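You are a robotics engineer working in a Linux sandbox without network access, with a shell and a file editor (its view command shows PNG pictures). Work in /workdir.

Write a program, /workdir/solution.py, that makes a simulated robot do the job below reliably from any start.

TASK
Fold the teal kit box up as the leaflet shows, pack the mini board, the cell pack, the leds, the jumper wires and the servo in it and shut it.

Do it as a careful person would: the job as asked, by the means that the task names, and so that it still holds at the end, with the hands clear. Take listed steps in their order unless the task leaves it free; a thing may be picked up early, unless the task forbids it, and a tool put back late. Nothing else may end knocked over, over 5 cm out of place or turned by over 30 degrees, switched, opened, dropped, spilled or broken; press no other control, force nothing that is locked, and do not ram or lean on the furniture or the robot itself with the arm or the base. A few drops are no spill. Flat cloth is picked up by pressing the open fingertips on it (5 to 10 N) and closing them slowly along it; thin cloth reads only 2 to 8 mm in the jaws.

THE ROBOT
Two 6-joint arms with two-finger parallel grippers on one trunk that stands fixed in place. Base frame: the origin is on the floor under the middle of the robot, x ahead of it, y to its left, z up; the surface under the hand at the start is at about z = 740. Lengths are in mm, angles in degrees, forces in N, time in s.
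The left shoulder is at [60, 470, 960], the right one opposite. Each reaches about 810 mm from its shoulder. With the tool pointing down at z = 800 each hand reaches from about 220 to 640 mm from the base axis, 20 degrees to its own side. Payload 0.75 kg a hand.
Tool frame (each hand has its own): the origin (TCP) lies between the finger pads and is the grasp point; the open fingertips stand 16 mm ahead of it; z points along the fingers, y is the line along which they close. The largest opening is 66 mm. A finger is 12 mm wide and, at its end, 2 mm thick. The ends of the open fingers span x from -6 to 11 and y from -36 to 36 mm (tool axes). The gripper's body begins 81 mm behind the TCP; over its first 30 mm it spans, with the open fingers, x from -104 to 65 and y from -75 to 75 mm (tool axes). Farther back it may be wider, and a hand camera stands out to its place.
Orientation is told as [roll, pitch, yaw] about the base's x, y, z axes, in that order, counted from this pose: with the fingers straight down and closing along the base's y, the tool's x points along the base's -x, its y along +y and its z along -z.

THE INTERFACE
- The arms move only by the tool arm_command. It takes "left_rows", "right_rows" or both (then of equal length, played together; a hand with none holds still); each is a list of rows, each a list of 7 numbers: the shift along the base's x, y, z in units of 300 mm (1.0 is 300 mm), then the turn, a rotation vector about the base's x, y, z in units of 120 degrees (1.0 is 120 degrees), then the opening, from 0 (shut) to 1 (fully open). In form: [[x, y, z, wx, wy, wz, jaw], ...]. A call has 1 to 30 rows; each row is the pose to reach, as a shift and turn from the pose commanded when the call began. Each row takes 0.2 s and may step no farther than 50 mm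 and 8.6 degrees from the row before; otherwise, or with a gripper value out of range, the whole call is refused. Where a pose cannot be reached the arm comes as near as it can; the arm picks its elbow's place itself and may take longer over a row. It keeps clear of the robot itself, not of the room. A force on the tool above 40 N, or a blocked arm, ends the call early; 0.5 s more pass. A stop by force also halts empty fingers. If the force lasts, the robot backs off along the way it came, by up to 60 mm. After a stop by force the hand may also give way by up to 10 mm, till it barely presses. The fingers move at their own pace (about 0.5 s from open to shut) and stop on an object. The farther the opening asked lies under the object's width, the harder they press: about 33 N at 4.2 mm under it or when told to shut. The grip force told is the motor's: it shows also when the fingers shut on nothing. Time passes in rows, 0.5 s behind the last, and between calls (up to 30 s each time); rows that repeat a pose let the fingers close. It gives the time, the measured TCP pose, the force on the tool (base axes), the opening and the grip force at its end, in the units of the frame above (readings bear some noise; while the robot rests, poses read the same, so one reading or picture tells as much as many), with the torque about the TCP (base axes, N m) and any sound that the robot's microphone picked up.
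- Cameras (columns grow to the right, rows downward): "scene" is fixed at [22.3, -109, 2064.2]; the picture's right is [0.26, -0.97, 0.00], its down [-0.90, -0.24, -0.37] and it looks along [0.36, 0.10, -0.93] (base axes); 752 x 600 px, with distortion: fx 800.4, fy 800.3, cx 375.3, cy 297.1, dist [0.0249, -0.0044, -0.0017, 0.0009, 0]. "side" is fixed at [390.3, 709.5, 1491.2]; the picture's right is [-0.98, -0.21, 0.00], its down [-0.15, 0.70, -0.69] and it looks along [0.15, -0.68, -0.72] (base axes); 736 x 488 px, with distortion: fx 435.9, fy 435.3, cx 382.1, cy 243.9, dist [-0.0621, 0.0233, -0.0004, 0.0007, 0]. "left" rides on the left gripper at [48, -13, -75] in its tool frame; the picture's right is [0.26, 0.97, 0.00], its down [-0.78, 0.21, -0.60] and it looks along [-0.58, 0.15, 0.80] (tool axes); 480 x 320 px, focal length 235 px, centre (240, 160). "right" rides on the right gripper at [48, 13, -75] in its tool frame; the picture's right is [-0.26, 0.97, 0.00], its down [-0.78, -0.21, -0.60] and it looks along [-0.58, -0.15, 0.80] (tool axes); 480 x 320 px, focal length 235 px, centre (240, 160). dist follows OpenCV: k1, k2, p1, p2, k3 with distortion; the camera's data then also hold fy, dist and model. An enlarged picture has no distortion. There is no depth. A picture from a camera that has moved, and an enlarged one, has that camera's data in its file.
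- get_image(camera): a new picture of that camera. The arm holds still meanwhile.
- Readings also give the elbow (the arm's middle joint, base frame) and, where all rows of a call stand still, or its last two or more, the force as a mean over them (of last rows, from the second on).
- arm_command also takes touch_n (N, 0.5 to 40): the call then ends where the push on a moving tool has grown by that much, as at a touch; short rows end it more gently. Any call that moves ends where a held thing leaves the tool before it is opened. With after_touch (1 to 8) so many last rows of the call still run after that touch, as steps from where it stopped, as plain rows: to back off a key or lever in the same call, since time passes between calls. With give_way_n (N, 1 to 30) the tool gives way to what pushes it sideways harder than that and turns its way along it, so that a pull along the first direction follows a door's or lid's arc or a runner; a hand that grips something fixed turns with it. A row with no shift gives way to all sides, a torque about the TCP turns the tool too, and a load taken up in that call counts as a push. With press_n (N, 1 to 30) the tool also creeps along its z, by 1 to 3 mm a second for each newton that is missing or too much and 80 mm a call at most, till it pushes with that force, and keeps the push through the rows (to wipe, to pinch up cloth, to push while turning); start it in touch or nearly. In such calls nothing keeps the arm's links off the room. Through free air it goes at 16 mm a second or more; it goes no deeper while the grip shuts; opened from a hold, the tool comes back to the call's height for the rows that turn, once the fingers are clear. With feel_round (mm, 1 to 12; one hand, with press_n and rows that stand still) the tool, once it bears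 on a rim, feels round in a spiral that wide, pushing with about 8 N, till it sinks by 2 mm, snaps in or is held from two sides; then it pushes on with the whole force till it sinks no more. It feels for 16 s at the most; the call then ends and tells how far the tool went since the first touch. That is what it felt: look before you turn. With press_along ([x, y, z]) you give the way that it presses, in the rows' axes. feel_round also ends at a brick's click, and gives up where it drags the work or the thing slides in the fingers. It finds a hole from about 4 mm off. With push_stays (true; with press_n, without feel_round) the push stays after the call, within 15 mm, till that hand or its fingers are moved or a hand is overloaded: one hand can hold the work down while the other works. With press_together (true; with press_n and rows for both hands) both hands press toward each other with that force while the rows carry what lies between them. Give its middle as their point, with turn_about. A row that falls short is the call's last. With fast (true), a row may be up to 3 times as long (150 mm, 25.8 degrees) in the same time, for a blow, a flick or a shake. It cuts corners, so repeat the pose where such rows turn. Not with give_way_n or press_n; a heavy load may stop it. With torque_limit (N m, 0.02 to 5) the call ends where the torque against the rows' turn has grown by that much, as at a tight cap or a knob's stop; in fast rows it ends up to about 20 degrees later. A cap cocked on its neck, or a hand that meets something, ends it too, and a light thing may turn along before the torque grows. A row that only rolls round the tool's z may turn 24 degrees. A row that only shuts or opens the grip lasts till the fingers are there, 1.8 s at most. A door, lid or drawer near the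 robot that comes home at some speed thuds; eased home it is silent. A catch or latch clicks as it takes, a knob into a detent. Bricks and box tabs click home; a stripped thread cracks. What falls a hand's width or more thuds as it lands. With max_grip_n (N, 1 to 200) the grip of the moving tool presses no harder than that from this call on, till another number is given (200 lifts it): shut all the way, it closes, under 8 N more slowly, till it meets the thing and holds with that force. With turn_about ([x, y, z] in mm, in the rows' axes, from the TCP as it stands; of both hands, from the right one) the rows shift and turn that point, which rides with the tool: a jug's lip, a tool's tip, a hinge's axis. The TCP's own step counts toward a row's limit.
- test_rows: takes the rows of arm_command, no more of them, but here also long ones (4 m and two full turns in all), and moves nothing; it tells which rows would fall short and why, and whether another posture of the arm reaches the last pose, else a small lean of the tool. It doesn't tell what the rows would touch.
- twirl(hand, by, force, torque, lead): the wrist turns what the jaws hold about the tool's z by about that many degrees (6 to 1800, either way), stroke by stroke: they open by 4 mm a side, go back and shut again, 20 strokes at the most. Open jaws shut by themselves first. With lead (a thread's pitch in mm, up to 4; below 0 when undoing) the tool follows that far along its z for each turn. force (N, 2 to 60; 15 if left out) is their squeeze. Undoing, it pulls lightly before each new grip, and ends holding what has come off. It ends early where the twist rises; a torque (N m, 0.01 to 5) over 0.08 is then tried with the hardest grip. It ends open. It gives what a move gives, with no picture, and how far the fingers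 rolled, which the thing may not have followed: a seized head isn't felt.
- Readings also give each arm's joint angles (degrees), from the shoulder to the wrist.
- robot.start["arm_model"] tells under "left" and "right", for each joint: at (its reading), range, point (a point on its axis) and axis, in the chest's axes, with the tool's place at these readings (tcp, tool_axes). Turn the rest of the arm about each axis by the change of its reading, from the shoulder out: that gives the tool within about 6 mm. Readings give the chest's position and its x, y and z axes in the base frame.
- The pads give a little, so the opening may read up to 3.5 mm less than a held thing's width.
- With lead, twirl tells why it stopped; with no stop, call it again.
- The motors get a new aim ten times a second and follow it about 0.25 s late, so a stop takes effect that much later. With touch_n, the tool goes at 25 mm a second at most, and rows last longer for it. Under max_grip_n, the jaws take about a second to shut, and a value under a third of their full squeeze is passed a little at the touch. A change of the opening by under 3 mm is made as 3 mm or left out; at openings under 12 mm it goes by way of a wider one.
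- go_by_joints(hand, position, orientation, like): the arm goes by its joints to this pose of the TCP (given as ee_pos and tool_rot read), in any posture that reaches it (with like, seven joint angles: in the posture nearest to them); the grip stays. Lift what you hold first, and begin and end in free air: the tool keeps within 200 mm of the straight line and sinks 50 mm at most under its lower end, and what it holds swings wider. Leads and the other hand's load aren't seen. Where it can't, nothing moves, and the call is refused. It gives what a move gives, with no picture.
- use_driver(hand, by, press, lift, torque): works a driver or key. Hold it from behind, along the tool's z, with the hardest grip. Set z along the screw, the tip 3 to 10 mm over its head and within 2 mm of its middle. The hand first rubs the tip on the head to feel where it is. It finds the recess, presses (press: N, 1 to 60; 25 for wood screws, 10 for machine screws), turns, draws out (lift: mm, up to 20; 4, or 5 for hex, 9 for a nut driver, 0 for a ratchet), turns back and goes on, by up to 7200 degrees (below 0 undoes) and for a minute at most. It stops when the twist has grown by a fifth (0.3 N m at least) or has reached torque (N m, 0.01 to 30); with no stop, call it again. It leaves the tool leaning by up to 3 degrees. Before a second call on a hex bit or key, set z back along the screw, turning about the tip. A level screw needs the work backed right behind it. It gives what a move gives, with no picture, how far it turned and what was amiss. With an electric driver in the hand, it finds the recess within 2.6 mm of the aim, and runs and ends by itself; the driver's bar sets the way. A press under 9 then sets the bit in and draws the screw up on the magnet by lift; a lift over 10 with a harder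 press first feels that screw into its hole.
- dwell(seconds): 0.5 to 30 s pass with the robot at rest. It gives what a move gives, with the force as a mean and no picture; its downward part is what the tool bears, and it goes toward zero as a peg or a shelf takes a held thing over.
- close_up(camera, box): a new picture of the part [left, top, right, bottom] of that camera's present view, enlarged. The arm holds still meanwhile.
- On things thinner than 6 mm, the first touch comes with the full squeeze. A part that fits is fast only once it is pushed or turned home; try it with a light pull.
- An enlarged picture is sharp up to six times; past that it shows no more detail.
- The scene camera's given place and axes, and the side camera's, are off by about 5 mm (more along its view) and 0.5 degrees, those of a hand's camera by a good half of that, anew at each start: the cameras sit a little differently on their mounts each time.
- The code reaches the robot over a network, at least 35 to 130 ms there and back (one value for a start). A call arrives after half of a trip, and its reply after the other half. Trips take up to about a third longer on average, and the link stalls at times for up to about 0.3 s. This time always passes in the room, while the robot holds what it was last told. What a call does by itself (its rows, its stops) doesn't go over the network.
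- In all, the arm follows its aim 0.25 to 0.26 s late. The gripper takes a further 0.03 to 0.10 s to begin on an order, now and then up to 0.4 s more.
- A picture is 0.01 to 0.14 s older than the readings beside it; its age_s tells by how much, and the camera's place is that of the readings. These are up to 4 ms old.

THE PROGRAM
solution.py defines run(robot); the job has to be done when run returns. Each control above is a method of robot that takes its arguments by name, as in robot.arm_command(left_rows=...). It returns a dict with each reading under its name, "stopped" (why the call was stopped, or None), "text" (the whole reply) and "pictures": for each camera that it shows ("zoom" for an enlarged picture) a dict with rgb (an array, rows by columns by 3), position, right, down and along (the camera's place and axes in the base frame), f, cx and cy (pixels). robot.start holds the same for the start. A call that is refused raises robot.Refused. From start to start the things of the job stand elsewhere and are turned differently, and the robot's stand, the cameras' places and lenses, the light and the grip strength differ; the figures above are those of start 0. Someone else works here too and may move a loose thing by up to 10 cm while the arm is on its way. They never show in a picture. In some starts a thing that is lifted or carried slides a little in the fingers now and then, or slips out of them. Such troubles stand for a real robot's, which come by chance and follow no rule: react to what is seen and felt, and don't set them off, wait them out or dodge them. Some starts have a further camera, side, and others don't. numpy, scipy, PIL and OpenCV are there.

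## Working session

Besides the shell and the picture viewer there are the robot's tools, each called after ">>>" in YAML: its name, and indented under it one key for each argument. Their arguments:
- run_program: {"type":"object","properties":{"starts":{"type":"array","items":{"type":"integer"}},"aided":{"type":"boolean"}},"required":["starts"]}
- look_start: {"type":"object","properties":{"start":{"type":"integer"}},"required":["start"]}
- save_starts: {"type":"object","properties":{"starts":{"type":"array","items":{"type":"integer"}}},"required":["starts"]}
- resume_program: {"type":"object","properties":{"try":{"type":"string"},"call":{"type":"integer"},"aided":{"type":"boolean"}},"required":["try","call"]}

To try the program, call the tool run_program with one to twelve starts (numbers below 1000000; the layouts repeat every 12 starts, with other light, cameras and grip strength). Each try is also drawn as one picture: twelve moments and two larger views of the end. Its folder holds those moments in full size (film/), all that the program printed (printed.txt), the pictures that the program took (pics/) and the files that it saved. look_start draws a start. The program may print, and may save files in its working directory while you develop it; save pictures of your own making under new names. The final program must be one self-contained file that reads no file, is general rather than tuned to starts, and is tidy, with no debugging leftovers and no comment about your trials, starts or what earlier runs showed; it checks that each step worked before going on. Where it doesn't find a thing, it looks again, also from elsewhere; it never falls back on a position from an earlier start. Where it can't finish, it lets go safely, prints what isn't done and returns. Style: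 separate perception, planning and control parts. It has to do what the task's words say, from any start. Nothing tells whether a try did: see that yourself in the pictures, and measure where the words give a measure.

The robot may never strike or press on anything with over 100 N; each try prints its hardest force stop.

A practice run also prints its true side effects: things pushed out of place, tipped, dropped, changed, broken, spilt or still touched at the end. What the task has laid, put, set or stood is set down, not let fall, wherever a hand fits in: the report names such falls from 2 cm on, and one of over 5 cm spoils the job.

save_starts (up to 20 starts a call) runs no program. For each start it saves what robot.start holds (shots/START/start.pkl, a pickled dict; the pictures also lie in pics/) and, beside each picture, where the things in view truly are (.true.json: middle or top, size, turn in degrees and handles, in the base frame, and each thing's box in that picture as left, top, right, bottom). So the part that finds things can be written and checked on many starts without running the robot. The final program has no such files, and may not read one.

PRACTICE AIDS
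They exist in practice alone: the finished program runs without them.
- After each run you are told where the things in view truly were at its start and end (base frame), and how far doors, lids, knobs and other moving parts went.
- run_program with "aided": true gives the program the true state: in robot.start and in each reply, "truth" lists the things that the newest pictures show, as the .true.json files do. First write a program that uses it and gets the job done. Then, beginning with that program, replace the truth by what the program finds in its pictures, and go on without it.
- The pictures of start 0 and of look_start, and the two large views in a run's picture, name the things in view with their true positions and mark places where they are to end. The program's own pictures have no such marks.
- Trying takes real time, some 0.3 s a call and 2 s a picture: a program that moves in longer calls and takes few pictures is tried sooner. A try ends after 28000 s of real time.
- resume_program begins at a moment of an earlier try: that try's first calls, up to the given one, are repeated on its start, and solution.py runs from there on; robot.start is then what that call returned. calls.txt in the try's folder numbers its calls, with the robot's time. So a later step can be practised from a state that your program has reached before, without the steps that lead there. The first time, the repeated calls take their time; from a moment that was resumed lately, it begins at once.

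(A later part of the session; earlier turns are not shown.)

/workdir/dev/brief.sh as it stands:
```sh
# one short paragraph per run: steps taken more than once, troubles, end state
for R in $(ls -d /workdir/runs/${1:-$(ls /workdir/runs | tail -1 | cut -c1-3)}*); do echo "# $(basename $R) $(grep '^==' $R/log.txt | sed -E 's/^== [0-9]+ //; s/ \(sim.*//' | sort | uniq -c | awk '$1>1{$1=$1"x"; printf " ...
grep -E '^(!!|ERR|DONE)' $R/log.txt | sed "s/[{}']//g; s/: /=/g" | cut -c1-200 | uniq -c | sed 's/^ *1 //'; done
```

```bash
cd /workdir; sh dev/brief.sh 070; for s in 301 314 318 319 322; do echo $s; cat runs/070_start$s/printed.txt | cut -c1-250 | head; done
```

```text
# 070_start300 2x pack the cell pack; 
!! scene sees jumper wires [ 2.5 -2.5] 0 [70. 30. 16.]
DONE 603 sim 939 real 547 NW=90, nbe=90, nfe=90, BW=88, FW=90, WT=89, nwg=88, IW=91, FAR=90, TK=86, LID=94, fbe=90, fwg=89, ffe=90
# 070_start301 7x fold the front wall; 3x move the box for the front; 
ERR Trouble(could not fold the front wall) take:93 < take:74 < work:87 < go:94
# 070_start308 2x pack the servo; 
ERR Trouble(the box does not look as it should) look:453 < look:50 < take:101 < take:74 < work:87 < go:94
# 070_start309 7x fold the front wall; 2x fold the near wall; 2x move the box for the front; 
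ERR Trouble(could not fold the front wall) take:93 < take:74 < work:87 < go:94
# 070_start314 2x fold the near wall; 
DONE 647 sim 1017 real 587 FW=90, FAR=90, BW=88, NW=90, WT=89, ffe=90, nfe=90, IW=90, fbe=90, nbe=90, LID=94, nwg=88, fwg=89, TK=86
# 070_start315 2x fold the near wall; 
DONE 607 sim 955 real 549 NW=90, nbe=90, nfe=90, BW=88, nwg=89, FW=90, WT=89, LID=94, IW=90, fbe=90, FAR=90, fwg=89, ffe=90, TK=86
# 070_start316 2x fold the near wall; 2x pack the leds; 
DONE 677 sim 1057 real 595 NW=90, nfe=90, nbe=90, FW=90, BW=88, WT=88, IW=91, FAR=90, nwg=88, TK=86, LID=94, fbe=90, fwg=89, ffe=90
# 070_start317 7x fold the front wall; 3x move the box for the front; 
ERR Trouble(could not fold the front wall) take:93 < take:74 < work:87 < go:94
# 070_start318 2x fold the near wall; 2x pack the cell pack; 
DONE 621 sim 939 real 548 nfe=90, NW=90, FW=90, WT=89, IW=90, nbe=90, BW=88, ffe=90, FAR=90, LID=93, nwg=88, fbe=90, fwg=89, TK=86
# 070_start319 2x fold the near wall; 
DONE 603 sim 940 real 534 FW=90, WT=89, nfe=90, NW=90, IW=91, ffe=90, FAR=90, BW=88, nbe=90, LID=94, nwg=88, fbe=90, fwg=88, TK=86
# 070_start322 
DONE 592 sim 885 real 526 FW=90, WT=88, nfe=90, IW=91, NW=90, ffe=90, FAR=90, BW=88, nbe=90, LID=94, nwg=88, fbe=90, fwg=89, TK=86
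# 070_start323 2x pack the jumper wires; 
DONE 620 sim 990 real 553 IW=91, nfe=90, WT=89, NW=90, FW=90, ffe=90, nbe=90, BW=88, FAR=90, nwg=88, LID=94, fbe=90, fwg=90, TK=86
301
314
318
319
322
```

```bash
cd /workdir && cat dev/log.py; cat dev/lifts.py; python3 dev/lifts.py "wall's top" 070 all
```

```text
"""development wrapper: logs moves and looks against the truth, keeps state for resuming"""
import glob,pickle,json,time,os,sys,traceback
for _f in sorted(glob.glob('/workdir/src/[a-y]*.py')): exec(compile(open(_f).read(),_f,'exec'))
np.set_printoptions(precision=1,suppress=True,linewidth=200)
NAMES={'left side':'near wall','right side':'far wall','left front ear':'near front ear','right front ear':'far front ear','left back ear':'near back ear','right back ear':'far back ear','left lid wing':'near wing','right lid wing':'far wing','lid flap':'tuck'}
SH={'near wall':'NW','far wall':'FAR','near front ear':'nfe','far front ear':'ffe','near back ear':'nbe','far back ear':'fbe','front wall':'FW','wall top':'WT','inner wall':'IW','back wall':'BW','lid':'LID','near wing':'nwg','far wing':'fwg','tuck':'TK'}
class S: n=0;T={};said={};job=None;kept={};extra='';off=None;t0=time.time();ts=0
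def out(*a):
    with open('log.txt','a') as f: print(*a,file=f)
def print(*a,_p=print,**k):
    _p(*a,**k)
    if not k: out('!!',*a)
def note(r):
    S.ts=r.get('time_s',S.ts)
    for t in r.get('truth',[]): S.T[t['name']]=t
def truefolds(): return {NAMES.get(n[13:],n[13:]):t['now'] for n,t in S.T.items() if 'now' in t and n.startswith('teal')}
def state():
    o='';b=S.T.get('teal kit box')
    if b:
        p=np.r_[b['centre'],b['yaw'],b['tilt']]
        if 'box' not in S.said or np.abs(p-S.said['box']).max()>1.9: S.said['box']=p;o+='box(%.0f,%.0f,%.0f y%.0f t%.0f) '%tuple(p-[0,0,741,0,0])
    for n,v in truefolds().items():
        if abs(v-S.said.get(n,0))>1.4: S.said[n]=v;o+=f'{SH[n]}={v:.0f} '
    return o
_call=Rig.call
def call(s,control,**k):
    S.n+=1;r=_call(s,control,**k);note(r)
    if r.get('stopped'): S.extra+=' STOP:'+r['stopped'][:60]
    if r.get('heard'): S.extra+=' heard:'+str(r['heard'])
    return r
Rig.call=call
def where():
    f=[x for x in traceback.extract_stack() if 'src/' in x.filename and 'control' not in x.filename and x.name not in('work','move','see_unmoved','hold')]
    return f'{f[-1].name}:{f[-1].lineno}' if f else ''
_move=Rig.move
def move(s,**k):
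    try: _move(s,**k)
    finally:
        B=S.job.box or Frame(0,0,0);f=lambda v,k=0:','.join(f'{x:.{k}f}' for x in v);o=f'  {S.n} {where()}'
        for h in HANDS:
            if h in k and (not(isinstance(k[h],list) and k[h][-1].tip is None) or len([x for x in HANDS if x in k])==1):
                a=s.arms[h];o+=f" {h[0].upper()} {f(B.local(a.tip))} e {f((a.tip-a.aim.tip)@B.R)} F {f(a.force@B.R)}"+(f" w{a.width}" if a.width>a.aim.jaw+1 else '')
        out(o,'|',state()+S.extra);S.extra=''
Rig.move=move
_fit=fit_box
def fit_box(*a,**k):
    r=_fit(*a,**k);S.share=r[1];return r
_look=Eyes.look
def look(s,*doubts):
    b=_look(s,*doubts);t=S.T.get('teal kit box');o=''
    if t:
        d=np.r_[b.origin[:2]-t['centre'][:2],b.yaw-t['yaw']]
        if S.off is None: S.off=d
        o=f'err {d-S.off}'
    T=truefolds();names=[n for d in doubts for n in d]
    out(f"{'' if doubts else '  '}{S.n} look {b.origin[:2]} {b.yaw:.1f} q{S.share:.2f} {o}",' '.join(f"{SH[n]}={b[n]:.0f}"+(f"({T[n]:.0f})" if n in T and abs(T[n]-b[n])>1.5 else '') for n in SH if n in names or n in T and abs(T[n]-b[n])>4))
    return b
Eyes.look=look
_cal=calibrate_arm
def calibrate_arm(model,shots,touches=()):
    t=time.time();pickle.dump([(cv2.imencode('.png',v.rgb)[1],q,m,(*b.origin[:2],b.yaw)) for v,q,m,b in shots],open(f'shots_{model.chain.sign}.pkl','wb'))
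    dz=[round(model.tip(q)[0][2]-z,1) for q,z in touches];r=_cal(model,shots,touches);touches and out('cal dz',*dz,len(shots),r[0],round(r[1],2),model.errors,round(time.time()-t));return r
_pn=Eyes.packet_near
def packet_near(s,q):
    n=S.n;p=_pn(s,q);out('  hand sees' if S.n==n+1 else '!! scene sees',q.name,p and (p.origin-q.origin)[:2],p and round(wrap(p.yaw-q.yaw,180)),p and p.size)
    return p
Eyes.packet_near=packet_near
_take=Job.take
def take(s,step):
    e=s.eyes;S.kept[S.n]=dict(arms={h:(a.model.errors,) for h,a in s.rig.arms.items()},box=(*e.box.origin[:2],e.box.yaw,e.box.folds),errors=e.errors,stations={k:(*f.origin[:2],f.yaw) for k,f in s.stations.items()},tries=dict(s.tries),todo=len(s.to_do),heard=s.rig.clicks,packed={n:((*p.origin[:2],p.yaw,p.size),(*b.origin[:2],b.yaw)) for n,(p,b) in e.packed.items()},off=S.off,scene=S.scene)
    pickle.dump(S.kept,open('kept.pkl','wb'))
    out(f'== {S.n} {step.name} (sim {S.ts:.0f} real {time.time()-S.t0:.0f})')
    if S.stop and S.stop in step.name: raise Trouble('stop asked')
    _take(s,step)
Job.take=take
def dev(run_no=None,call=0,stop=None,before=None):
    def go(robot):
        S.stop=stop;S.kept={};S.T={};S.said={};S.off=None;S.n=0;S.t0=time.time();note(robot.start);K=None
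        if run_no:
            S.kept={k:v for k,v in pickle.load(open(glob.glob(f'/workdir/runs/{run_no}*/kept.pkl')[0],'rb')).items() if k<=call};K=S.kept[call]
            robot.start.setdefault('pictures',{})['scene']=K['scene']
            if 'left_ee_pos' not in robot.start: robot.start.update(robot.dwell(seconds=.5));robot.start['pictures']={'scene':K['scene']};call_=1
            else: call_=0
        S.scene={k:(np.zeros_like(v) if k=='rgb' else v) for k,v in robot.start['pictures']['scene'].items()}
        S.job=job=Job(robot)
        try:
            if K:
                S.n=call+call_;S.off=K['off'];e=job.eyes;e.box=Box(*K['box']);e.errors=K['errors'];job.stations={k:Frame(*v) for k,v in K['stations'].items()}
                job.tries.update(K['tries']);job.passed={n for n in PANELS if e.box[n]>68 and any('ear' in k for k in K['tries'])};job.to_do=job.to_do[-K['todo']:];job.rig.clicks=K['heard'] if isinstance(K['heard'],int) else K['heard'].count('click');job.stations.setdefault('near wing',job.stations['lid']);e.packed={n:(Packet(n,*p),Frame(*b)) for n,(p,b) in K.get('packed',{}).items()}
                for h,a in job.rig.arms.items(): a.model.errors=K['arms'][h][0];job.rig.jump(h,PARKING[h],DOWN)
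                before and exec(before,globals(),dict(job=job,e=e,f=job.folder))
                e.survey();job.table=e.table
            else: job.prepare();out('stations',[(round(f.origin[0]),round(f.origin[1])) for k,f in job.stations.items()],'cam',job.eyes.errors,'off',S.off,'found',len(job.eyes.packets),'edge',[Plan.POINTS[job.table.top[:,int(Plan.cells(np.array([0,y]))[1])].argmax(),0,0] for y in (-50,80)])
            job.work();out('DONE',S.n,f'sim {S.ts:.0f} real {time.time()-S.t0:.0f}',{SH[k]:round(v) for k,v in truefolds().items()})
        except Exception as e: out('ERR',repr(e),' < '.join(f'{x.name}:{x.lineno}' for x in traceback.extract_tb(e.__traceback__)[::-1]))
    return go
import glob,re,sys,collections
step=sys.argv[1];tot=collections.Counter()
for f in sorted(glob.glob('/workdir/runs/*/log.txt')):
    r=f.split('/')[3]
    if r<sys.argv[2]: continue
    t=re.sub(r' +',' ',open(f).read())
    for k,blk in enumerate(b for b in t.split('\n== ') if step in b.split('\n')[0] and 'move' not in b.split('\n')[0]):
        L=[l for l in blk.split('\n') if 'lift_edge' in l]
        for i in range(0,len(L)-5,6):
            if len(L)%6: break
            ok=bool(re.search(r'(WT|NW|FAR|wg|TK)=[2-9]\d',L[i+4]));tot[ok]+=1
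            g=lambda l:re.findall(r'[LR] ([-\d,]+ e [-\d,]+ F [-\d,]+)',l)
            h=-1 if len(sys.argv)<5 else 0
            if not ok or len(sys.argv)>3 and sys.argv[3]=='all': print(r[:3],r[9:],k,i//6,'OK ' if ok else 'BAD',g(L[i+1])[0].split(' e ')[0].split(',')[2],g(L[i+1])[0].split(',')[-1],'|',g(L[i+2])[0],'|',g(L[i+3])[h],'|',g(L[i+4])[0].split(' e ')[1],L[i+4].split('|')[1][:30])
print(tot)
070 300 0 0 OK  7 11 | -1,-169,8 e -1,-0,2 F -7,-10,8 | -1,-169,8 e -0,0,-0 F -4,-14,4 | -0,-5,-2 F -3,-12,6  WT=39 IW=15 
070 301 0 0 OK  8 16 | -3,-172,8 e -3,-3,2 F -11,-14,15 | -3,-169,9 e 0,3,1 F -3,-11,2 | 0,-6,-5 F -4,-13,6  WT=22 IW=31 
070 308 0 0 OK  8 16 | -2,-170,9 e -2,-1,2 F -8,-11,12 | -2,-169,9 e 0,1,0 F -5,-14,3 | 0,-8,-5 F -3,-13,6  WT=32 IW=19 
070 309 0 0 OK  8 14 | -1,-173,8 e -1,-4,2 F -7,-11,10 | -1,-170,8 e -0,4,0 F -2,-10,2 | -0,-5,-4 F -4,-13,7  WT=23 IW=30 
070 314 0 0 OK  8 14 | -0,-171,9 e -0,-2,2 F -7,-11,12 | -0,-172,9 e -0,-0,-0 F -6,-14,3 | -0,-2,-0 F -3,-13,8  WT=26 IW=33 
070 315 0 0 OK  5 10 | -2,-174,5 e -2,-5,2 F -12,-15,17 | -3,-169,6 e -0,5,0 F -2,-11,6 | 1,-4,-2 F -1,-11,4  WT=29 IW=26 
070 316 0 0 OK  5 11 | -0,-172,5 e -0,-3,2 F -9,-12,14 | 0,-168,5 e 1,3,1 F -1,-11,2 | 0,-7,-4 F -3,-13,5  WT=36 IW=15 
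070 317 0 0 OK  9 15 | -2,-169,9 e -2,-0,1 F -5,-10,10 | -2,-168,9 e -0,2,-0 F -1,-10,4 | 0,-6,-3 F -2,-11,6  WT=20 IW=34 
070 318 0 0 OK  7 13 | -2,-170,8 e -2,-0,2 F -5,-8,7 | -2,-168,8 e -0,1,0 F -5,-14,3 | -0,-7,-4 F -3,-14,6  WT=32 IW=20 
070 319 0 0 OK  7 16 | -2,-179,7 e -2,-10,2 F -15,-20,20 | -6,-168,8 e -4,11,1 F -4,-7,2 | 0,-2,-2 F -2,-12,8  WT=24 IW=33 
070 322 0 0 OK  8 14 | 0,-171,8 e 0,-2,2 F -8,-11,11 | 0,-171,8 e 0,1,0 F -5,-13,3 | -0,-6,-4 F -3,-13,8  WT=23 IW=32 
070 323 0 0 OK  8 13 | -2,-173,8 e -2,-4,1 F -8,-12,13 | -2,-170,8 e -0,3,-0 F -0,-10,6 | 1,-5,-2 F -3,-12,5  IW=25 WT=29 
Counter({True: 12})
```

```bash
cd /workdir && python3 dev/lifts.py "wall's top" 052 all | cut -c1-190 | head -70; awk '/== .* crease the wall/{p=1} p{print} /fold the front wall/{c++; if(c==2) exit}' runs/070_start301/log.txt | cut -c1-200
```

```text
052 144 0 0 OK  8 17 | -1,-171,9 e -1,-2,2 F -7,-12,12 | -1,-170,9 e -0,1,0 F -5,-12,3 | 0,-6,-3 F -1,-12,6  WT=38 IW=15 
052 145 0 0 OK  8 17 | -1,-170,8 e -1,-1,1 F -7,-11,11 | -1,-170,8 e -0,1,-0 F -5,-13,2 | 1,-9,-6 F -3,-13,6  IW=26 WT=25 
052 146 0 0 OK  8 15 | -1,-171,8 e -1,-2,1 F -5,-9,7 | -1,-168,8 e 0,2,0 F -4,-11,3 | 0,-7,-5 F -4,-12,4  WT=36 IW=15 
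052 147 0 0 OK  8 20 | -1,-174,9 e -1,-5,2 F -9,-14,15 | -1,-169,9 e -1,5,0 F -2,-9,2 | 0,-2,-0 F -2,-9,4  WT=42 IW=15 
052 148 0 0 OK  9 16 | -3,-172,9 e -3,-2,2 F -10,-13,13 | -3,-171,10 e 0,1,0 F -3,-12,5 | 1,-7,-3 F -3,-12,6  IW=15 WT=36 
052 149 0 0 OK  9 16 | -2,-172,9 e -2,-3,1 F -8,-14,14 | -2,-170,9 e 1,3,1 F -2,-11,6 | -0,-5,-2 F -3,-12,7  WT=38 IW=16 
052 150 0 0 OK  8 16 | -5,-173,9 e -5,-4,2 F -15,-17,20 | -5,-171,9 e 0,2,1 F -5,-10,5 | -0,-5,-3 F -3,-12,5  WT=39 IW=15 
052 151 0 0 OK  10 18 | -1,-172,9 e -1,-3,1 F -4,-7,4 | -1,-170,10 e 0,3,0 F -2,-10,4 | -0,-3,-1 F -5,-12,7  WT=41 IW=15 
052 152 0 0 OK  9 16 | -1,-171,9 e -1,-1,2 F -3,-6,2 | -0,-167,10 e 0,3,1 F -4,-9,2 | -0,-6,-3 F -5,-12,7  IW=15 WT=38 
052 153 0 0 OK  8 18 | -1,-170,9 e -1,-1,2 F -6,-10,10 | -1,-169,9 e -0,1,-0 F -2,-10,2 | -0,-4,-1 F -4,-12,6  IW=15 WT=40 
052 154 0 0 OK  7 14 | -2,-170,8 e -2,-1,2 F -6,-8,8 | -1,-170,8 e 1,0,0 F -3,-11,2 | -0,-4,-2 F -3,-13,7  WT=39 IW=15 
052 155 0 0 OK  9 18 | -3,-175,9 e -3,-6,2 F -12,-17,16 | -2,-172,9 e 1,4,0 F -3,-10,1 | 0,-7,-4 F -2,-12,5  WT=36 IW=15 
056 156 0 0 OK  8 16 | -2,-170,8 e -2,-1,2 F -7,-9,12 | -1,-169,8 e 0,1,0 F -3,-12,3 | -1,-5,-3 F -4,-12,6  WT=39 IW=15 
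056 157 0 0 OK  8 15 | -1,-170,9 e -1,-1,2 F -6,-10,11 | -1,-168,9 e -0,2,0 F -1,-11,2 | 1,-7,-4 F -4,-13,6  WT=37 IW=15 
056 160 0 0 OK  10 20 | -3,-178,8 e -3,-9,0 F -13,-18,19 | -6,-169,9 e -3,8,1 F -2,-8,2 | 0,-5,-3 F -4,-12,6  WT=38 IW=15 
056 161 0 0 OK  9 16 | -1,-174,8 e -1,-4,1 F -9,-12,14 | -1,-171,9 e 0,3,0 F -1,-11,4 | 0,-7,-4 F -3,-13,6  WT=36 IW=15 
056 162 0 0 OK  8 18 | -3,-171,8 e -3,-2,2 F -10,-12,14 | -3,-171,8 e -0,-0,-0 F -5,-14,5 | 1,-10,-7 F -3,-13,5  WT=32 IW=15 
056 163 0 0 OK  9 14 | -2,-172,8 e -2,-3,1 F -8,-11,10 | -1,-172,9 e 1,0,0 F -4,-14,5 | 0,-5,-3 F -4,-12,5  WT=38 IW=15 
056 164 0 0 OK  8 11 | -3,-171,8 e -3,-2,1 F -7,-11,8 | -2,-170,8 e 0,1,0 F -4,-13,2 | 0,-7,-4 F -2,-12,5  WT=36 IW=15 
056 167 0 0 OK  8 14 | -0,-170,9 e -0,-1,2 F -7,-11,11 | -0,-170,9 e 0,0,-0 F -5,-13,4 | -1,-8,-5 F -4,-13,7  WT=36 IW=15 
056 201 0 0 OK  8 15 | -1,-173,7 e -1,-3,1 F -6,-10,11 | -1,-168,8 e -1,5,1 F -3,-10,2 | 0,-7,-5 F -1,-12,5  IW=15 WT=36 
064 158 0 0 OK  8 17 | -1,-170,7 e -1,-1,1 F -7,-11,11 | -1,-170,7 e 0,0,-0 F -5,-13,5 | -0,-5,-2 F -3,-11,6  WT=39 IW=15 
064 159 0 0 OK  8 15 | -1,-172,8 e -1,-3,1 F -7,-11,14 | -1,-168,8 e 0,4,1 F -3,-9,3 | -1,-2,-0 F -0,-9,4  WT=42 IW=15 
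064 161 0 0 OK  8 16 | 0,-174,9 e 0,-4,2 F -8,-11,7 | -1,-170,8 e -1,4,-1 F -2,-11,2 | 1,-6,-2 F -2,-11,5  WT=37 IW=15 
064 166 0 0 OK  8 13 | -1,-169,8 e -1,-0,2 F -6,-10,8 | -1,-169,8 e -0,0,-1 F -5,-12,5 | 0,-6,-3 F -3,-11,5  WT=37 IW=15 
064 300 0 0 OK  8 17 | -0,-172,9 e -0,-3,2 F -8,-12,14 | -0,-169,9 e -0,3,0 F -3,-10,2 | -0,-3,-1 F -4,-12,6  WT=41 IW=15 
064 301 0 0 OK  7 13 | -1,-173,7 e -1,-4,1 F -9,-13,13 | -1,-170,8 e 0,3,1 F -4,-11,5 | -1,-6,-4 F -2,-11,5  WT=37 IW=15 
064 304 0 0 OK  8 16 | -2,-171,9 e -2,-2,2 F -8,-13,13 | -2,-169,8 e -0,2,-0 F -1,-10,2 | 0,-4,-1 F -3,-12,6  WT=40 IW=15 
064 305 0 0 OK  9 19 | -2,-169,10 e -2,-0,2 F -6,-10,9 | -1,-169,10 e 1,0,0 F -4,-13,2 | -1,-5,-3 F -3,-13,6  WT=36 IW=18 
064 307 0 0 OK  9 19 | -1,-174,9 e -1,-5,2 F -6,-10,6 | -1,-171,9 e -0,4,-0 F -1,-9,2 | -0,-3,-2 F -2,-11,5  WT=39 IW=15 
064 308 0 0 BAD 9 14 | -1,-172,9 e -1,-3,2 F -6,-10,12 | -1,-169,9 e -0,3,0 F -3,-10,4 | -13,3,-8 F -8,-11,-1  
064 308 1 0 BAD 9 16 | -1,-171,9 e -1,-2,2 F -7,-10,11 | -1,-169,9 e -0,2,-0 F -2,-9,3 | -10,2,-5 F -6,-11,-2  
064 308 2 0 OK  9 16 | -1,-170,9 e -1,-1,1 F -5,-10,8 | -0,-169,9 e 0,1,0 F -3,-11,4 | -5,1,-4 F -3,-8,-0  WT=46 IW=14 
064 309 0 0 BAD 8 15 | -1,-174,7 e -1,-5,1 F -9,-15,13 | -2,-169,8 e -1,5,1 F -3,-10,4 | -9,3,-5 F -6,-10,-2  
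064 309 1 0 BAD 7 18 | -3,-177,7 e -3,-8,2 F -13,-19,18 | -5,-169,9 e -2,9,1 F -2,-6,2 | -7,3,-4 F -4,-8,-2  
064 309 2 0 OK  8 18 | -1,-176,8 e -1,-7,2 F -9,-15,13 | -1,-169,8 e -0,7,0 F -2,-8,1 | -1,-5,-4 F -3,-12,5  WT=37 IW=15 
064 311 0 0 OK  7 14 | -3,-171,7 e -3,-2,2 F -10,-12,13 | -3,-171,7 e 0,0,-0 F -5,-12,5 | 1,-7,-4 F -3,-10,3  WT=36 IW=15 
070 300 0 0 OK  7 11 | -1,-169,8 e -1,-0,2 F -7,-10,8 | -1,-169,8 e -0,0,-0 F -4,-14,4 | -0,-5,-2 F -3,-12,6  WT=39 IW=15 
070 301 0 0 OK  8 16 | -3,-172,8 e -3,-3,2 F -11,-14,15 | -3,-169,9 e 0,3,1 F -3,-11,2 | 0,-6,-5 F -4,-13,6  WT=22 IW=31 
070 308 0 0 OK  8 16 | -2,-170,9 e -2,-1,2 F -8,-11,12 | -2,-169,9 e 0,1,0 F -5,-14,3 | 0,-8,-5 F -3,-13,6  WT=32 IW=19 
070 309 0 0 OK  8 14 | -1,-173,8 e -1,-4,2 F -7,-11,10 | -1,-170,8 e -0,4,0 F -2,-10,2 | -0,-5,-4 F -4,-13,7  WT=23 IW=30 
070 314 0 0 OK  8 14 | -0,-171,9 e -0,-2,2 F -7,-11,12 | -0,-172,9 e -0,-0,-0 F -6,-14,3 | -0,-2,-0 F -3,-13,8  WT=26 IW=33 
070 315 0 0 OK  5 10 | -2,-174,5 e -2,-5,2 F -12,-15,17 | -3,-169,6 e -0,5,0 F -2,-11,6 | 1,-4,-2 F -1,-11,4  WT=29 IW=26 
070 316 0 0 OK  5 11 | -0,-172,5 e -0,-3,2 F -9,-12,14 | 0,-168,5 e 1,3,1 F -1,-11,2 | 0,-7,-4 F -3,-13,5  WT=36 IW=15 
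070 317 0 0 OK  9 15 | -2,-169,9 e -2,-0,1 F -5,-10,10 | -2,-168,9 e -0,2,-0 F -1,-10,4 | 0,-6,-3 F -2,-11,6  WT=20 IW=34 
070 318 0 0 OK  7 13 | -2,-170,8 e -2,-0,2 F -5,-8,7 | -2,-168,8 e -0,1,0 F -5,-14,3 | -0,-7,-4 F -3,-14,6  WT=32 IW=20 
070 319 0 0 OK  7 16 | -2,-179,7 e -2,-10,2 F -15,-20,20 | -6,-168,8 e -4,11,1 F -4,-7,2 | 0,-2,-2 F -2,-12,8  WT=24 IW=33 
070 322 0 0 OK  8 14 | 0,-171,8 e 0,-2,2 F -8,-11,11 | 0,-171,8 e 0,1,0 F -5,-13,3 | -0,-6,-4 F -3,-13,8  WT=23 IW=32 
070 323 0 0 OK  8 13 | -2,-173,8 e -2,-4,1 F -8,-12,13 | -2,-170,8 e -0,3,-0 F -0,-10,6 | 1,-5,-2 F -3,-12,5  IW=25 WT=29 
Counter({True: 45, False: 4})
== 318 crease the wall's top (sim 476 real 295)
  319 press:24 L -2,-103,130 e -2,0,-0 F -6,8,0 | 
  320 look [397.4  16. ] 3.2 q0.92 err [-0.2  0.5  0.7] 
  321 press:28 L -1,-104,19 e -1,-1,1 F -4,6,2 | 
  322 press:29 L 1,-107,8 e 1,-4,3 F -0,1,23 | box(393,17,1 y3 t0) 
  323 look [398.1  14.9] 3.3 q0.83 err [0.5 0.3 0.9] 
  324 lift_edge:111 R -4,-173,15 e -4,3,-2 F 1,1,3 | 
  325 lift_edge:112 R -5,-174,8 e -5,2,2 F -1,-2,16 | 
  326 lift_edge:118 R -3,-172,8 e -3,-3,2 F -11,-14,15 | 
  327 lift_edge:120 L -0,-105,7 e 0,-4,3 F -2,12,26 R -3,-169,9 e 0,3,1 F -3,-11,2 | 
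  328 lift_edge:125 R -3,-147,55 e 0,-6,-5 F -4,-13,6 | WT=22 IW=31 
  329 lift_edge:128 L -0,-105,8 e 1,-4,3 F -5,7,21 R -1,-176,41 e -1,-2,-4 F 5,3,-2 | WT=5 IW=10 
  330 crease_wall_top:266 R -0,-195,82 e -0,-0,-3 F 5,3,-3 | WT=11 IW=41 
  331 crease_wall_top:267 L -0,-64,60 e 0,-2,-2 F 5,-7,-4 | 
  332 take:100 L -1,-61,166 e -1,1,-4 F -1,-1,-3 | 
  334 take:100 R 1,-196,168 e 1,-1,-2 F -1,1,-3 | 
336 look [398.  15.] 3.2 q0.85 err [0.4 0.4 0.8] WT=49(11) IW=-0(41)
== 338 fold the front wall (sim 511 real 313)
  339 press:24 L -2,43,96 e -2,1,-4 F -5,5,1 | 
  340 look [398.  15.] 3.2 q0.84 err [0.4 0.4 0.8] WT=49(11) IW=-0(41)
  341 press:28 L 0,42,14 e 0,-0,-2 F 2,-0,2 | 
  342 press:29 L 0,41,6 e 0,-1,2 F -4,7,27 | 
  343 look [398.6  13.5] 3.2 q0.84 err [-0.  -0.   0.8] WT=49(11) IW=-0(41)
  344 fold_front:297 R -5,-186,74 e -5,-0,-3 F -4,-0,2 | box(394,15,0 y3 t0) 
  345 fold_front:305 R -1,-154,130 e -0,-2,-2 F 5,3,-2 | box(396,17,0 y4 t0) FW=40 
  346 fold_front:307 R -2,-139,69 e -2,3,-1 F -4,-3,2 | FW=45 WT=12 IW=43 
  347 fold_front:310 R -2,-112,71 e -2,1,-2 F -4,-4,3 | FW=62 IW=46 
  348 fold_front:310 R -2,-86,71 e -2,3,-0 F -4,-4,2 | FW=77 WT=14 IW=49 ffe=88 
  349 fold_front:316 R -2,-62,63 e -2,3,0 F -7,-6,4 | FW=90 IW=52 ffe=90 
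  350 fold_front:316 R -1,-60,52 e -0,0,-1 F -5,-7,6 | WT=22 IW=72 
  351 fold_front:316 R -1,-59,42 e -1,1,-2 F -3,-5,3 w49.0 | WT=26 IW=87 
  353 fold_front:316 R -1,-61,32 e -0,1,-2 F 0,-4,4 | IW=107  STOP:stopped in row 2 (right hand): the held thing left the tool;
  354 fold_front:316 R 1,-67,25 e 1,0,2 F -4,-7,8 | IW=126 
  356 pinch_inner_wall:332 R 2,-69,23 e 2,-2,3 F -3,-8,5 w27.4 | WT=32  STOP:stopped in row 3 (right hand): the held thing left the tool;
  357 pinch_inner_wall:332 R 2,-74,23 e 2,1,2 F 4,-1,1 w15.5 | WT=45 
  358 pinch_inner_wall:332 R 1,-77,24 e 1,-2,3 F 3,-2,2 w8.9 | WT=56 IW=122 
  359 pinch_inner_wall:332 R 1,-76,23 e 1,-1,2 F 5,-3,-0 w9.0 | WT=58 
  360 pinch_inner_wall:332 R 1,-76,23 e 1,-1,1 F 3,-4,1 w9.7 | IW=121 
  361 pinch_inner_wall:332 R 1,-77,23 e 1,1,1 F -4,-9,2 w8.4 | WT=60 
  362 pinch_inner_wall:332 R -1,-72,20 e -1,3,1 F 1,3,3 | WT=47 IW=117 
  363 pinch_inner_wall:332 R -1,-77,17 e -1,1,-2 F 3,5,-5 w8.3 | WT=58 IW=121 
  364 fold_front:319 R -3,-74,82 e -3,2,-3 F 0,0,-4 | FW=52 WT=31 IW=72 ffe=87 
  365 press_wall_top:338 R 1,-75,63 e 1,3,2 F -2,-1,24 | NW=90 nfe=93 FW=47 WT=35 IW=87 ffe=90 
  366 press_wall_top:340 R -2,-78,83 e -2,0,-2 F 0,0,-3 | NW=86 nfe=90 WT=31 IW=72 ffe=86 
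  367 press_wall_top:338 R -43,-75,64 e 2,3,3 F 1,-1,26 | NW=89 nfe=96 FW=44 WT=35 IW=88 FAR=90 
  368 press_wall_top:340 R -47,-77,82 e -2,1,-3 F 1,0,-2 | NW=87 nfe=90 WT=31 IW=73 FAR=88 
  369 press_wall_top:338 R 45,-75,63 e -0,3,2 F -1,-1,25 | NW=89 FW=39 WT=35 IW=89 FAR=90 ffe=91 
  370 press_wall_top:340 R 46,-79,83 e 1,-1,-2 F 0,1,-3 | NW=87 FW=41 WT=31 IW=73 FAR=88 ffe=86 
  371 take:100 L 1,41,6 e -0,-1,1 F -3,5,7 | box(397,15,0 y4 t0) IW=72 
  372 take:100 L -1,43,164 e -2,0,-6 F -0,1,-3 | 
  374 take:100 R 46,-80,166 e 1,-2,-4 F 0,1,-2 | 
376 look [401.9  13.5] 4.2 q0.77 err [0.3 0.9 0.8] NW=86 FAR=88 FW=39(41) WT=50(31) IW=90(72)
== 378 fold the front wall (sim 580 real 347)
```

```bash
cd /workdir && awk '/== .* crease the wall/{p=1} p{print} /fold the front wall/{exit}' runs/064_start308/log.txt | cut -c1-200; for s in 314 315 316 318 319; do echo "--- $s"; awk '/== .* fold the near wall/{p=1} p{print} /fold the far wall/{exit}' runs/070_start$s/log.txt | grep -E "^==|lift_edge:125|^[0-9]|STOP|!!" | cut -c1-200; done; grep -h -B3 -A3 "40" /dev/null; grep -H "STOP:" runs/070_*/log.txt | grep -v "held thing" | cut -c1-220
```

```text
== 313 crease the wall's top (sim 459 real 273)
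  314 press:24 L -2,-103,130 e -2,-0,-0 F -4,8,1 | 
  315 look [388.3  13.6] 3.2 q0.95 err [-0.3  0.1 -0.6] 
  316 press:28 L -3,-104,17 e -3,-1,0 F -4,7,2 | 
  317 press:29 L -2,-105,3 e -2,-2,-2 F -2,4,20 | 
  318 look [388.4  13.4] 3.2 q0.89 err [-0.3 -0.1 -0.6] 
  319 lift_edge:111 R -2,-177,16 e -2,-0,-1 F 2,0,2 | 
  320 lift_edge:112 R -2,-177,9 e -2,-1,3 F -4,-4,14 | 
  321 lift_edge:118 R -1,-172,9 e -1,-3,2 F -6,-10,12 | 
  322 lift_edge:120 L -1,-105,3 e -1,-2,-1 F -2,10,24 R -1,-169,9 e -0,3,0 F -3,-10,4 | 
  323 lift_edge:125 R -14,-138,52 e -13,3,-8 F -8,-11,-1 | 
  324 lift_edge:128 L -2,-105,3 e -2,-2,-1 F 0,1,19 R -0,-175,41 e -0,-1,-3 F 5,4,-2 | 
  325 crease_wall_top:266 R -0,-195,84 e -0,0,-1 F 6,2,-3 | 
  326 crease_wall_top:267 L -2,-62,55 e -0,-0,-2 F 4,-7,-4 | 
  327 take:100 L -1,-61,167 e 0,0,-3 F -0,-0,-3 | 
  329 take:100 R -2,-196,167 e -2,-1,-3 F -1,1,-4 | 
331 look [388.7  12.7] 3.3 q0.86 err [ 0.   0.2 -0.5] WT=1 IW=1(-1)
== 333 crease the wall's top (sim 493 real 290)
  334 press:24 L -3,-104,130 e -3,-1,-0 F -4,7,1 | 
  335 look [388.6  12.8] 3.3 q0.93 err [ 0.   0.3 -0.5] 
  336 press:28 L -3,-105,17 e -3,-2,0 F -4,6,3 | 
  337 press:29 L -2,-105,4 e -2,-2,-1 F -3,5,20 | 
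  338 look [388.5  12.8] 3.2 q0.88 err [-0.1  0.3 -0.5] 
  339 lift_edge:111 R -3,-178,15 e -3,-2,-2 F 1,0,2 | 
  340 lift_edge:112 R -3,-178,9 e -3,-1,3 F -2,-4,16 | 
  341 lift_edge:118 R -1,-171,9 e -1,-2,2 F -7,-10,11 | 
  342 lift_edge:120 L -2,-105,3 e -2,-2,-1 F -4,11,23 R -1,-169,9 e -0,2,-0 F -2,-9,3 | 
  343 lift_edge:125 R -12,-139,54 e -10,2,-5 F -6,-11,-2 | 
  344 lift_edge:128 L -3,-105,3 e -3,-2,-2 F -3,7,22 R -0,-176,42 e -0,-1,-3 F 5,4,-2 | 
  345 crease_wall_top:266 R 1,-196,83 e 1,-1,-2 F 5,2,-3 | 
  346 crease_wall_top:267 L -3,-61,55 e -1,1,-2 F 4,-7,-4 | 
  347 take:100 L -3,-61,167 e -0,1,-3 F -0,-1,-3 | 
  349 take:100 R -2,-195,166 e -2,-0,-4 F -1,1,-3 | 
351 look [388.5  12.5] 3.2 q0.85 err [-0.2  0.  -0.6] WT=2 IW=0
== 353 move the box for the front (sim 528 real 305)
  354 press:24 L -0,199,98 e -0,-1,-2 F -1,2,2 | 
  355 look [388.5  12.5] 3.2 q0.86 err [-0.2  0.  -0.6] 
  356 press:28 L -3,200,13 e -3,0,-1 F 1,-0,2 | 
  357 press:29 L -3,201,4 e -3,1,1 F -3,5,24 | 
  358 press:24 R -1,-174,98 e -1,0,-2 F -5,-3,1 | 
  359 look [389.3  11.5] 3.2 q0.86 err [-0.4  0.  -0.6] 
  360 press:28 R -1,-174,14 e -1,0,-1 F 1,0,2 | 
  361 press:29 R -1,-174,4 e -1,-0,2 F -4,-3,20 | 
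  362 look [389.3  11.5] 3.2 q0.88 err [-0.3 -0.  -0.6] 
  363 drag:75 L -1,199,4 e 0,-2,0 F -7,4,12 R -11,-176,6 e 2,-2,1 F 9,2,7 | box(391,12,1 y2 t0) 
  364 drag:80 L 0,199,5 e 1,-4,1 F 0,-5,4 R -13,-176,5 e 4,-4,1 F 9,-0,8 | 
  365 drag:80 L 0,202,5 e 3,-3,1 F 4,-5,1 R -15,-174,5 e 3,-4,1 F 5,-2,9 | box(389,14,1 y1 t0) 
  366 look [385.4  11.1] 1.1 q0.89 err [-0.2  0.6  0.3] 
  367 drag:85 L -4,202,94 e 0,0,-1 F -0,1,-4 R -6,-174,93 e -1,0,-3 F -1,-1,-3 | 
  368 take:100 L -4,203,168 e -0,1,-2 F -0,0,-3 | 
  370 take:100 R -6,-173,169 e -1,1,-1 F 0,-0,-4 | 
  372 look [385.1  11.1] 1.0 q0.88 err [-0.5  0.6  0.2] 
== 374 crease the wall's top (sim 553 real 320)
  375 press:24 L -2,-104,129 e -2,-1,-1 F -5,7,0 | 
  376 look [385.1  11.2] 0.9 q0.96 err [-0.5  0.7  0.2] 
  377 press:28 L -3,-105,18 e -3,-2,1 F -4,6,2 | 
  378 press:29 L -3,-105,2 e -3,-2,-2 F -2,4,23 | 
  379 look [385.   11.2] 0.9 q0.90 err [-0.6  0.7  0.1] 
  380 lift_edge:111 R -2,-178,16 e -2,-1,-2 F 1,-0,3 | 
  381 lift_edge:112 R -2,-178,9 e -2,-1,3 F -4,-5,16 | 
  382 lift_edge:118 R -1,-170,9 e -1,-1,1 F -5,-10,8 | 
  383 lift_edge:120 L -2,-105,3 e -2,-2,-1 F -2,10,24 R -0,-169,9 e 0,1,0 F -3,-11,4 | 
  384 lift_edge:125 R -5,-140,56 e -5,1,-4 F -3,-8,-0 | WT=46 IW=14 
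  385 lift_edge:128 L -2,-105,3 e -3,-2,-2 F -0,2,20 R -0,-175,43 e -0,-0,-3 F 4,5,-2 | WT=19 IW=-0 
  386 crease_wall_top:266 R 1,-196,84 e 1,-1,-1 F 5,2,-4 | WT=48 
  387 crease_wall_top:267 L -2,-61,55 e 1,1,-3 F 5,-6,-2 | 
  388 take:100 L -2,-61,167 e 1,1,-3 F 0,0,-3 | 
  390 take:100 R -0,-196,167 e -0,-1,-3 F -1,-0,-4 | 
392 look [385.2  10.6] 0.9 q0.90 err [-0.5  0.1  0.1] WT=48 IW=-0
== 394 fold the front wall (sim 587 real 335)
--- 314
== 129 fold the near wall (sim 168 real 127)
  139 lift_edge:125 R -66,-77,44 e 36,-17,-1 F 0,0,-3 | NW=6 
  146 lift_edge:125 R -82,-65,44 e 20,-9,-1 F -5,-0,-2 | NW=62 
165 look [413.7  18.2] -2.4 q0.75 err [ 0.4 -0.2 -0.2] NW=84 nfe=-36 nbe=-36
== 167 fold the near wall (sim 228 real 159)
  177 fold_over:160 R -30,-52,26 e 0,0,0 F -2,-3,6 | NW=160  STOP:stopped in row 1 (right hand): the force on the tool passed 
185 look [415.7  17.6] -2.5 q0.96 err [ 0.4 -0.8 -0.3] NW=91 nfe=-40 nbe=-40
== 187 move the box for the far wall (sim 262 real 179)
== 210 fold the far wall (sim 291 real 198)
--- 315
== 109 fold the near wall (sim 134 real 104)
  119 lift_edge:125 R -103,-60,43 e -1,-1,-1 F -10,-2,0 | NW=40 
138 look [433.9 -25.3] 0.6 q0.94 err [-0.  -0.   0.2] NW=83 nfe=-36 nbe=-35
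== 140 fold the near wall (sim 186 real 132)
158 look [435.5 -27.8] 0.6 q0.89 err [-0.5  0.5  0.2] NW=89 nfe=-30(-39) nbe=-38
== 160 move the box for the far wall (sim 219 real 153)
== 183 fold the far wall (sim 248 real 173)
--- 316
== 153 fold the near wall (sim 201 real 145)
  163 lift_edge:125 R -105,-59,41 e -2,0,-1 F -12,-1,-0 | NW=38 
182 look [444.6  17.3] 0.6 q0.93 err [-0.1 -0.3 -0.5] NW=83 nfe=-37 nbe=-39(-36)
== 184 fold the near wall (sim 252 real 173)
201 look [445.2  16. ] 0.6 q0.93 err [-0.5 -0.6 -0.5] NW=86 nfe=-37 nbe=-60(-38)
== 203 move the box for the far wall (sim 285 real 192)
== 224 fold the far wall (sim 312 real 208)
--- 318
== 96 fold the near wall (sim 110 real 90)
  106 lift_edge:125 R -71,-76,45 e 32,-18,-1 F -0,-1,-4 | NW=8 
  113 lift_edge:125 R -83,-69,44 e 18,-10,-1 F -5,1,-4 | NW=62 
132 look [430.3   4. ] -0.1 q0.93 err [ 0.  -0.  -0.3] NW=84 nfe=-37 nbe=-37
== 134 fold the near wall (sim 170 real 122)
  144 fold_over:160 R -31,-51,25 e 0,0,0 F -2,-3,7 | box(431,11,0 y0 t0)  STOP:stopped in row 1 (right hand): the force on the tool passed 
152 look [434.1   2. ] -0.2 q0.86 err [-0.2  0.  -0.4] NW=91 nfe=-39 nbe=-18(-40)
== 154 move the box for the far wall (sim 203 real 141)
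== 177 fold the far wall (sim 231 real 164)
--- 319
== 121 fold the near wall (sim 152 real 111)
  131 lift_edge:125 R -102,-63,45 e -0,-0,1 F -11,0,0 | box(421,13,0 y0 t0) NW=40 
150 look [412.   -1.1] 0.7 q0.86 err [ 0.5 -0.2  0.2] NW=83 nfe=-36 nbe=-35
== 152 fold the near wall (sim 201 real 138)
  162 fold_over:160 R -32,-51,24 e 0,0,0 F -2,-1,7 |  STOP:stopped in row 1 (right hand): the force on the tool passed 
170 look [415.2  -1.8] 0.7 q0.95 err [0.7 0.1 0.1] NW=91 nfe=-39 nbe=-39
== 172 move the box for the far wall (sim 235 real 158)
== 195 fold the far wall (sim 262 real 177)
runs/070_start314/log.txt:  177 fold_over:160 R -30,-52,26 e 0,0,0 F -2,-3,6 | NW=160  STOP:stopped in row 1 (right hand): the force on the tool passed 
runs/070_start318/log.txt:  144 fold_over:160 R -31,-51,25 e 0,0,0 F -2,-3,7 | box(431,11,0 y0 t0)  STOP:stopped in row 1 (right hand): the force on the tool passed 
runs/070_start319/log.txt:  162 fold_over:160 R -32,-51,24 e 0,0,0 F -2,-1,7 |  STOP:stopped in row 1 (right hand): the force on the tool passed 
runs/070_start322/log.txt:  153 fold_over:160 R -38,-48,25 e 0,0,0 F -4,-4,7 w31.1 |  STOP:stopped in row 1 (right hand): the force on the tool passed 
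```

```bash
cd /workdir && tail -60 runs/070_start308/log.txt | cut -c1-200
```

```text
  568 hover:32 R -1,-35,79 e -2,-1,-4 F -0,-1,-3 | 
  569 hover:32 R 0,-49,80 e -1,-1,-3 F 5,6,-1 | 
  hand sees leds [3.2 7.1] 2 [48. 34. 17.]
  571 take:100 R -0,-49,166 e -1,-1,-4 F -1,-0,-2 | 
  573 look [ 404.7 -119.7] 0.8 q0.53 err [-1.9 -0.1  0.1] LID=-0(12)
== 575 pack the servo (sim 839 real 514)
  576 hover:32 R 216,-76,63 e -1,1,0 F 3,0,2 | 
  hand sees servo [3.  2.7] 0 [44. 36. 18.]
  578 carry:71 R 244,-37,8 e 1,-0,0 F 2,0,0 | 
  579 carry:72 R 244,-38,7 e 0,-1,-1 F 8,2,-1 | 
  580 carry:73 R 241,-36,5 e -2,1,-2 F 11,5,-0 w42.8 | 
  581 carry:76 R 159,-125,79 e -0,-2,-4 F 8,3,-2 w42.8 | 
  582 set_down:90 R 160,-123,18 e 1,-0,-1 F -0,0,2 w42.8 | 
  583 set_down:93 R 159,-122,7 e 0,1,-1 F -2,-2,2 w42.8 | 
  584 set_down:94 R 159,-122,7 e -0,1,-1 F -4,-3,2 | 
  585 set_down:95 R 128,-123,59 e -0,-0,-2 F 6,4,-4 | 
  586 take:100 R 128,-123,168 e -1,-1,-2 F -1,-0,-3 | 
  588 look [ 404.7 -119.7] 0.8 q0.52 err [-1.9 -0.2  0.1] LID=-0(12)
== 590 pack the servo (sim 862 real 525)
  591 hover:32 R 154,-135,59 e -1,2,-1 F 2,1,1 | 
  hand sees servo [3.3 1. ] 0 [44. 36. 18.]
  593 carry:71 R 156,-122,3 e -3,0,-2 F 1,-1,2 | 
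  594 carry:72 R 157,-121,5 e -3,1,-3 F -9,-4,2 | 
  595 carry:73 R 159,-120,5 e -2,2,-2 F -5,-2,2 w34.8 | 
  596 carry:76 R -44,-37,80 e -1,-1,-3 F 5,6,-2 w34.8 | 
  601 look [ 404.5 -119.7] 0.8 q0.47 err [-2.1 -0.1  0. ] LID=-0(12)
  602 set_down:90 R -44,-37,17 e -1,-1,-3 F 1,-0,2 w34.8 | 
  603 set_down:93 R -43,-37,7 e -1,-1,-1 F -6,-6,6 w34.8 | 
  604 set_down:94 R -43,-36,8 e -1,-1,0 F 0,-0,0 | 
  605 set_down:95 R -45,-38,66 e -2,-2,-4 F -0,-1,-4 | 
  606 hover:32 R -45,-38,79 e -2,-1,-4 F -0,0,-4 | 
  607 hover:32 R -44,-51,80 e -1,-1,-3 F 5,6,-2 | 
  hand sees servo [2.4 0.9] 1 [44. 36. 18.]
  609 take:100 R -44,-51,165 e -2,-1,-5 F -1,-0,-3 | 
  611 look [ 404.3 -120. ] 0.7 q0.52 err [-1.3 -0.5 -0.1] LID=-0(12)
== 613 shut the lid (sim 889 real 542)
  614 press:24 R -2,-81,108 e -2,1,-2 F -4,-3,1 | 
  615 look [ 404.3 -120.1] 0.7 q0.52 err [-1.3 -0.5 -0.1] LID=-0(12)
  616 press:28 R -1,-81,72 e -1,1,-2 F 2,-1,2 | 
  617 press:29 R -1,-82,62 e -1,0,-0 F 2,-0,22 | 
  618 look [ 404.3 -120.1] 0.7 q0.52 err [-1.3 -0.6 -0.1] LID=-0(12)
  619 shut_lid:427 L -1,344,54 e -1,0,-1 F -4,1,4 | LID=-1 
  620 shut_lid:428 L -3,62,78 e -3,-5,0 F -3,5,4 | BW=90 LID=51 
  621 shut_lid:431 R 1,-137,134 e 1,-2,-1 F 3,0,-2 | fbe=90 
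  622 tuck_in:401 L -3,59,64 e -3,-1,-3 F -4,6,4 R -1,-136,107 e -1,-1,-3 F -5,-3,-0 | LID=66 
  623 tuck_in:405 R -0,-126,119 e -0,-1,-1 F -0,-1,-3 | box(412,-120,0 y1 t0) TK=67 LID=63 
  624 tuck_in:406 R -2,-58,89 e -2,4,-1 F -5,-5,2 | TK=120 LID=66 
  625 tuck_in:409 L -1,58,63 e -1,-0,-2 F -4,6,5 R -3,-58,83 e -3,5,-0 F 1,-2,1 | BW=89 TK=122 LID=69 
  626 tuck_in:409 L -1,58,61 e -1,1,-1 F -6,7,5 R -3,-59,74 e -3,6,-1 F 1,-2,2 | TK=121 LID=73 
  627 tuck_in:409 L -1,57,60 e -1,-0,0 F -5,7,6 R -3,-63,65 e -3,6,-1 F 1,-0,2 | TK=118 LID=75 
  628 tuck_in:410 R -1,-110,128 e -1,0,-2 F -1,1,-4 | TK=97 LID=77 
  629 tuck_in:411 L -2,58,48 e -2,2,-6 F -5,7,4 | TK=89 LID=91 
  630 shut_lid:436 R -0,-55,83 e -0,-0,-2 F 1,1,2 | 
  631 shut_lid:437 L -1,55,46 e -1,-1,-1 F -4,7,3 | nbe=93 BW=90 fbe=93 
  632 shut_lid:439 R -3,-88,85 e -1,-0,-2 F 6,2,-4 | 
  633 shut_lid:440 R -2,-166,123 e -2,-1,-2 F 6,1,-3 | 
  634 shut_lid:441 L -1,87,106 e 0,2,-4 F 6,-8,-2 | nbe=90 BW=88 TK=86 LID=94 fbe=90 
  635 take:100 L -1,87,165 e 0,2,-5 F 1,-0,-4 | 
  637 take:100 R -2,-166,166 e -2,-1,-4 F -1,1,-3 | 
ERR Trouble('the box does not look as it should') look:453 < look:50 < take:101 < take:74 < work:87 < go:94
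```

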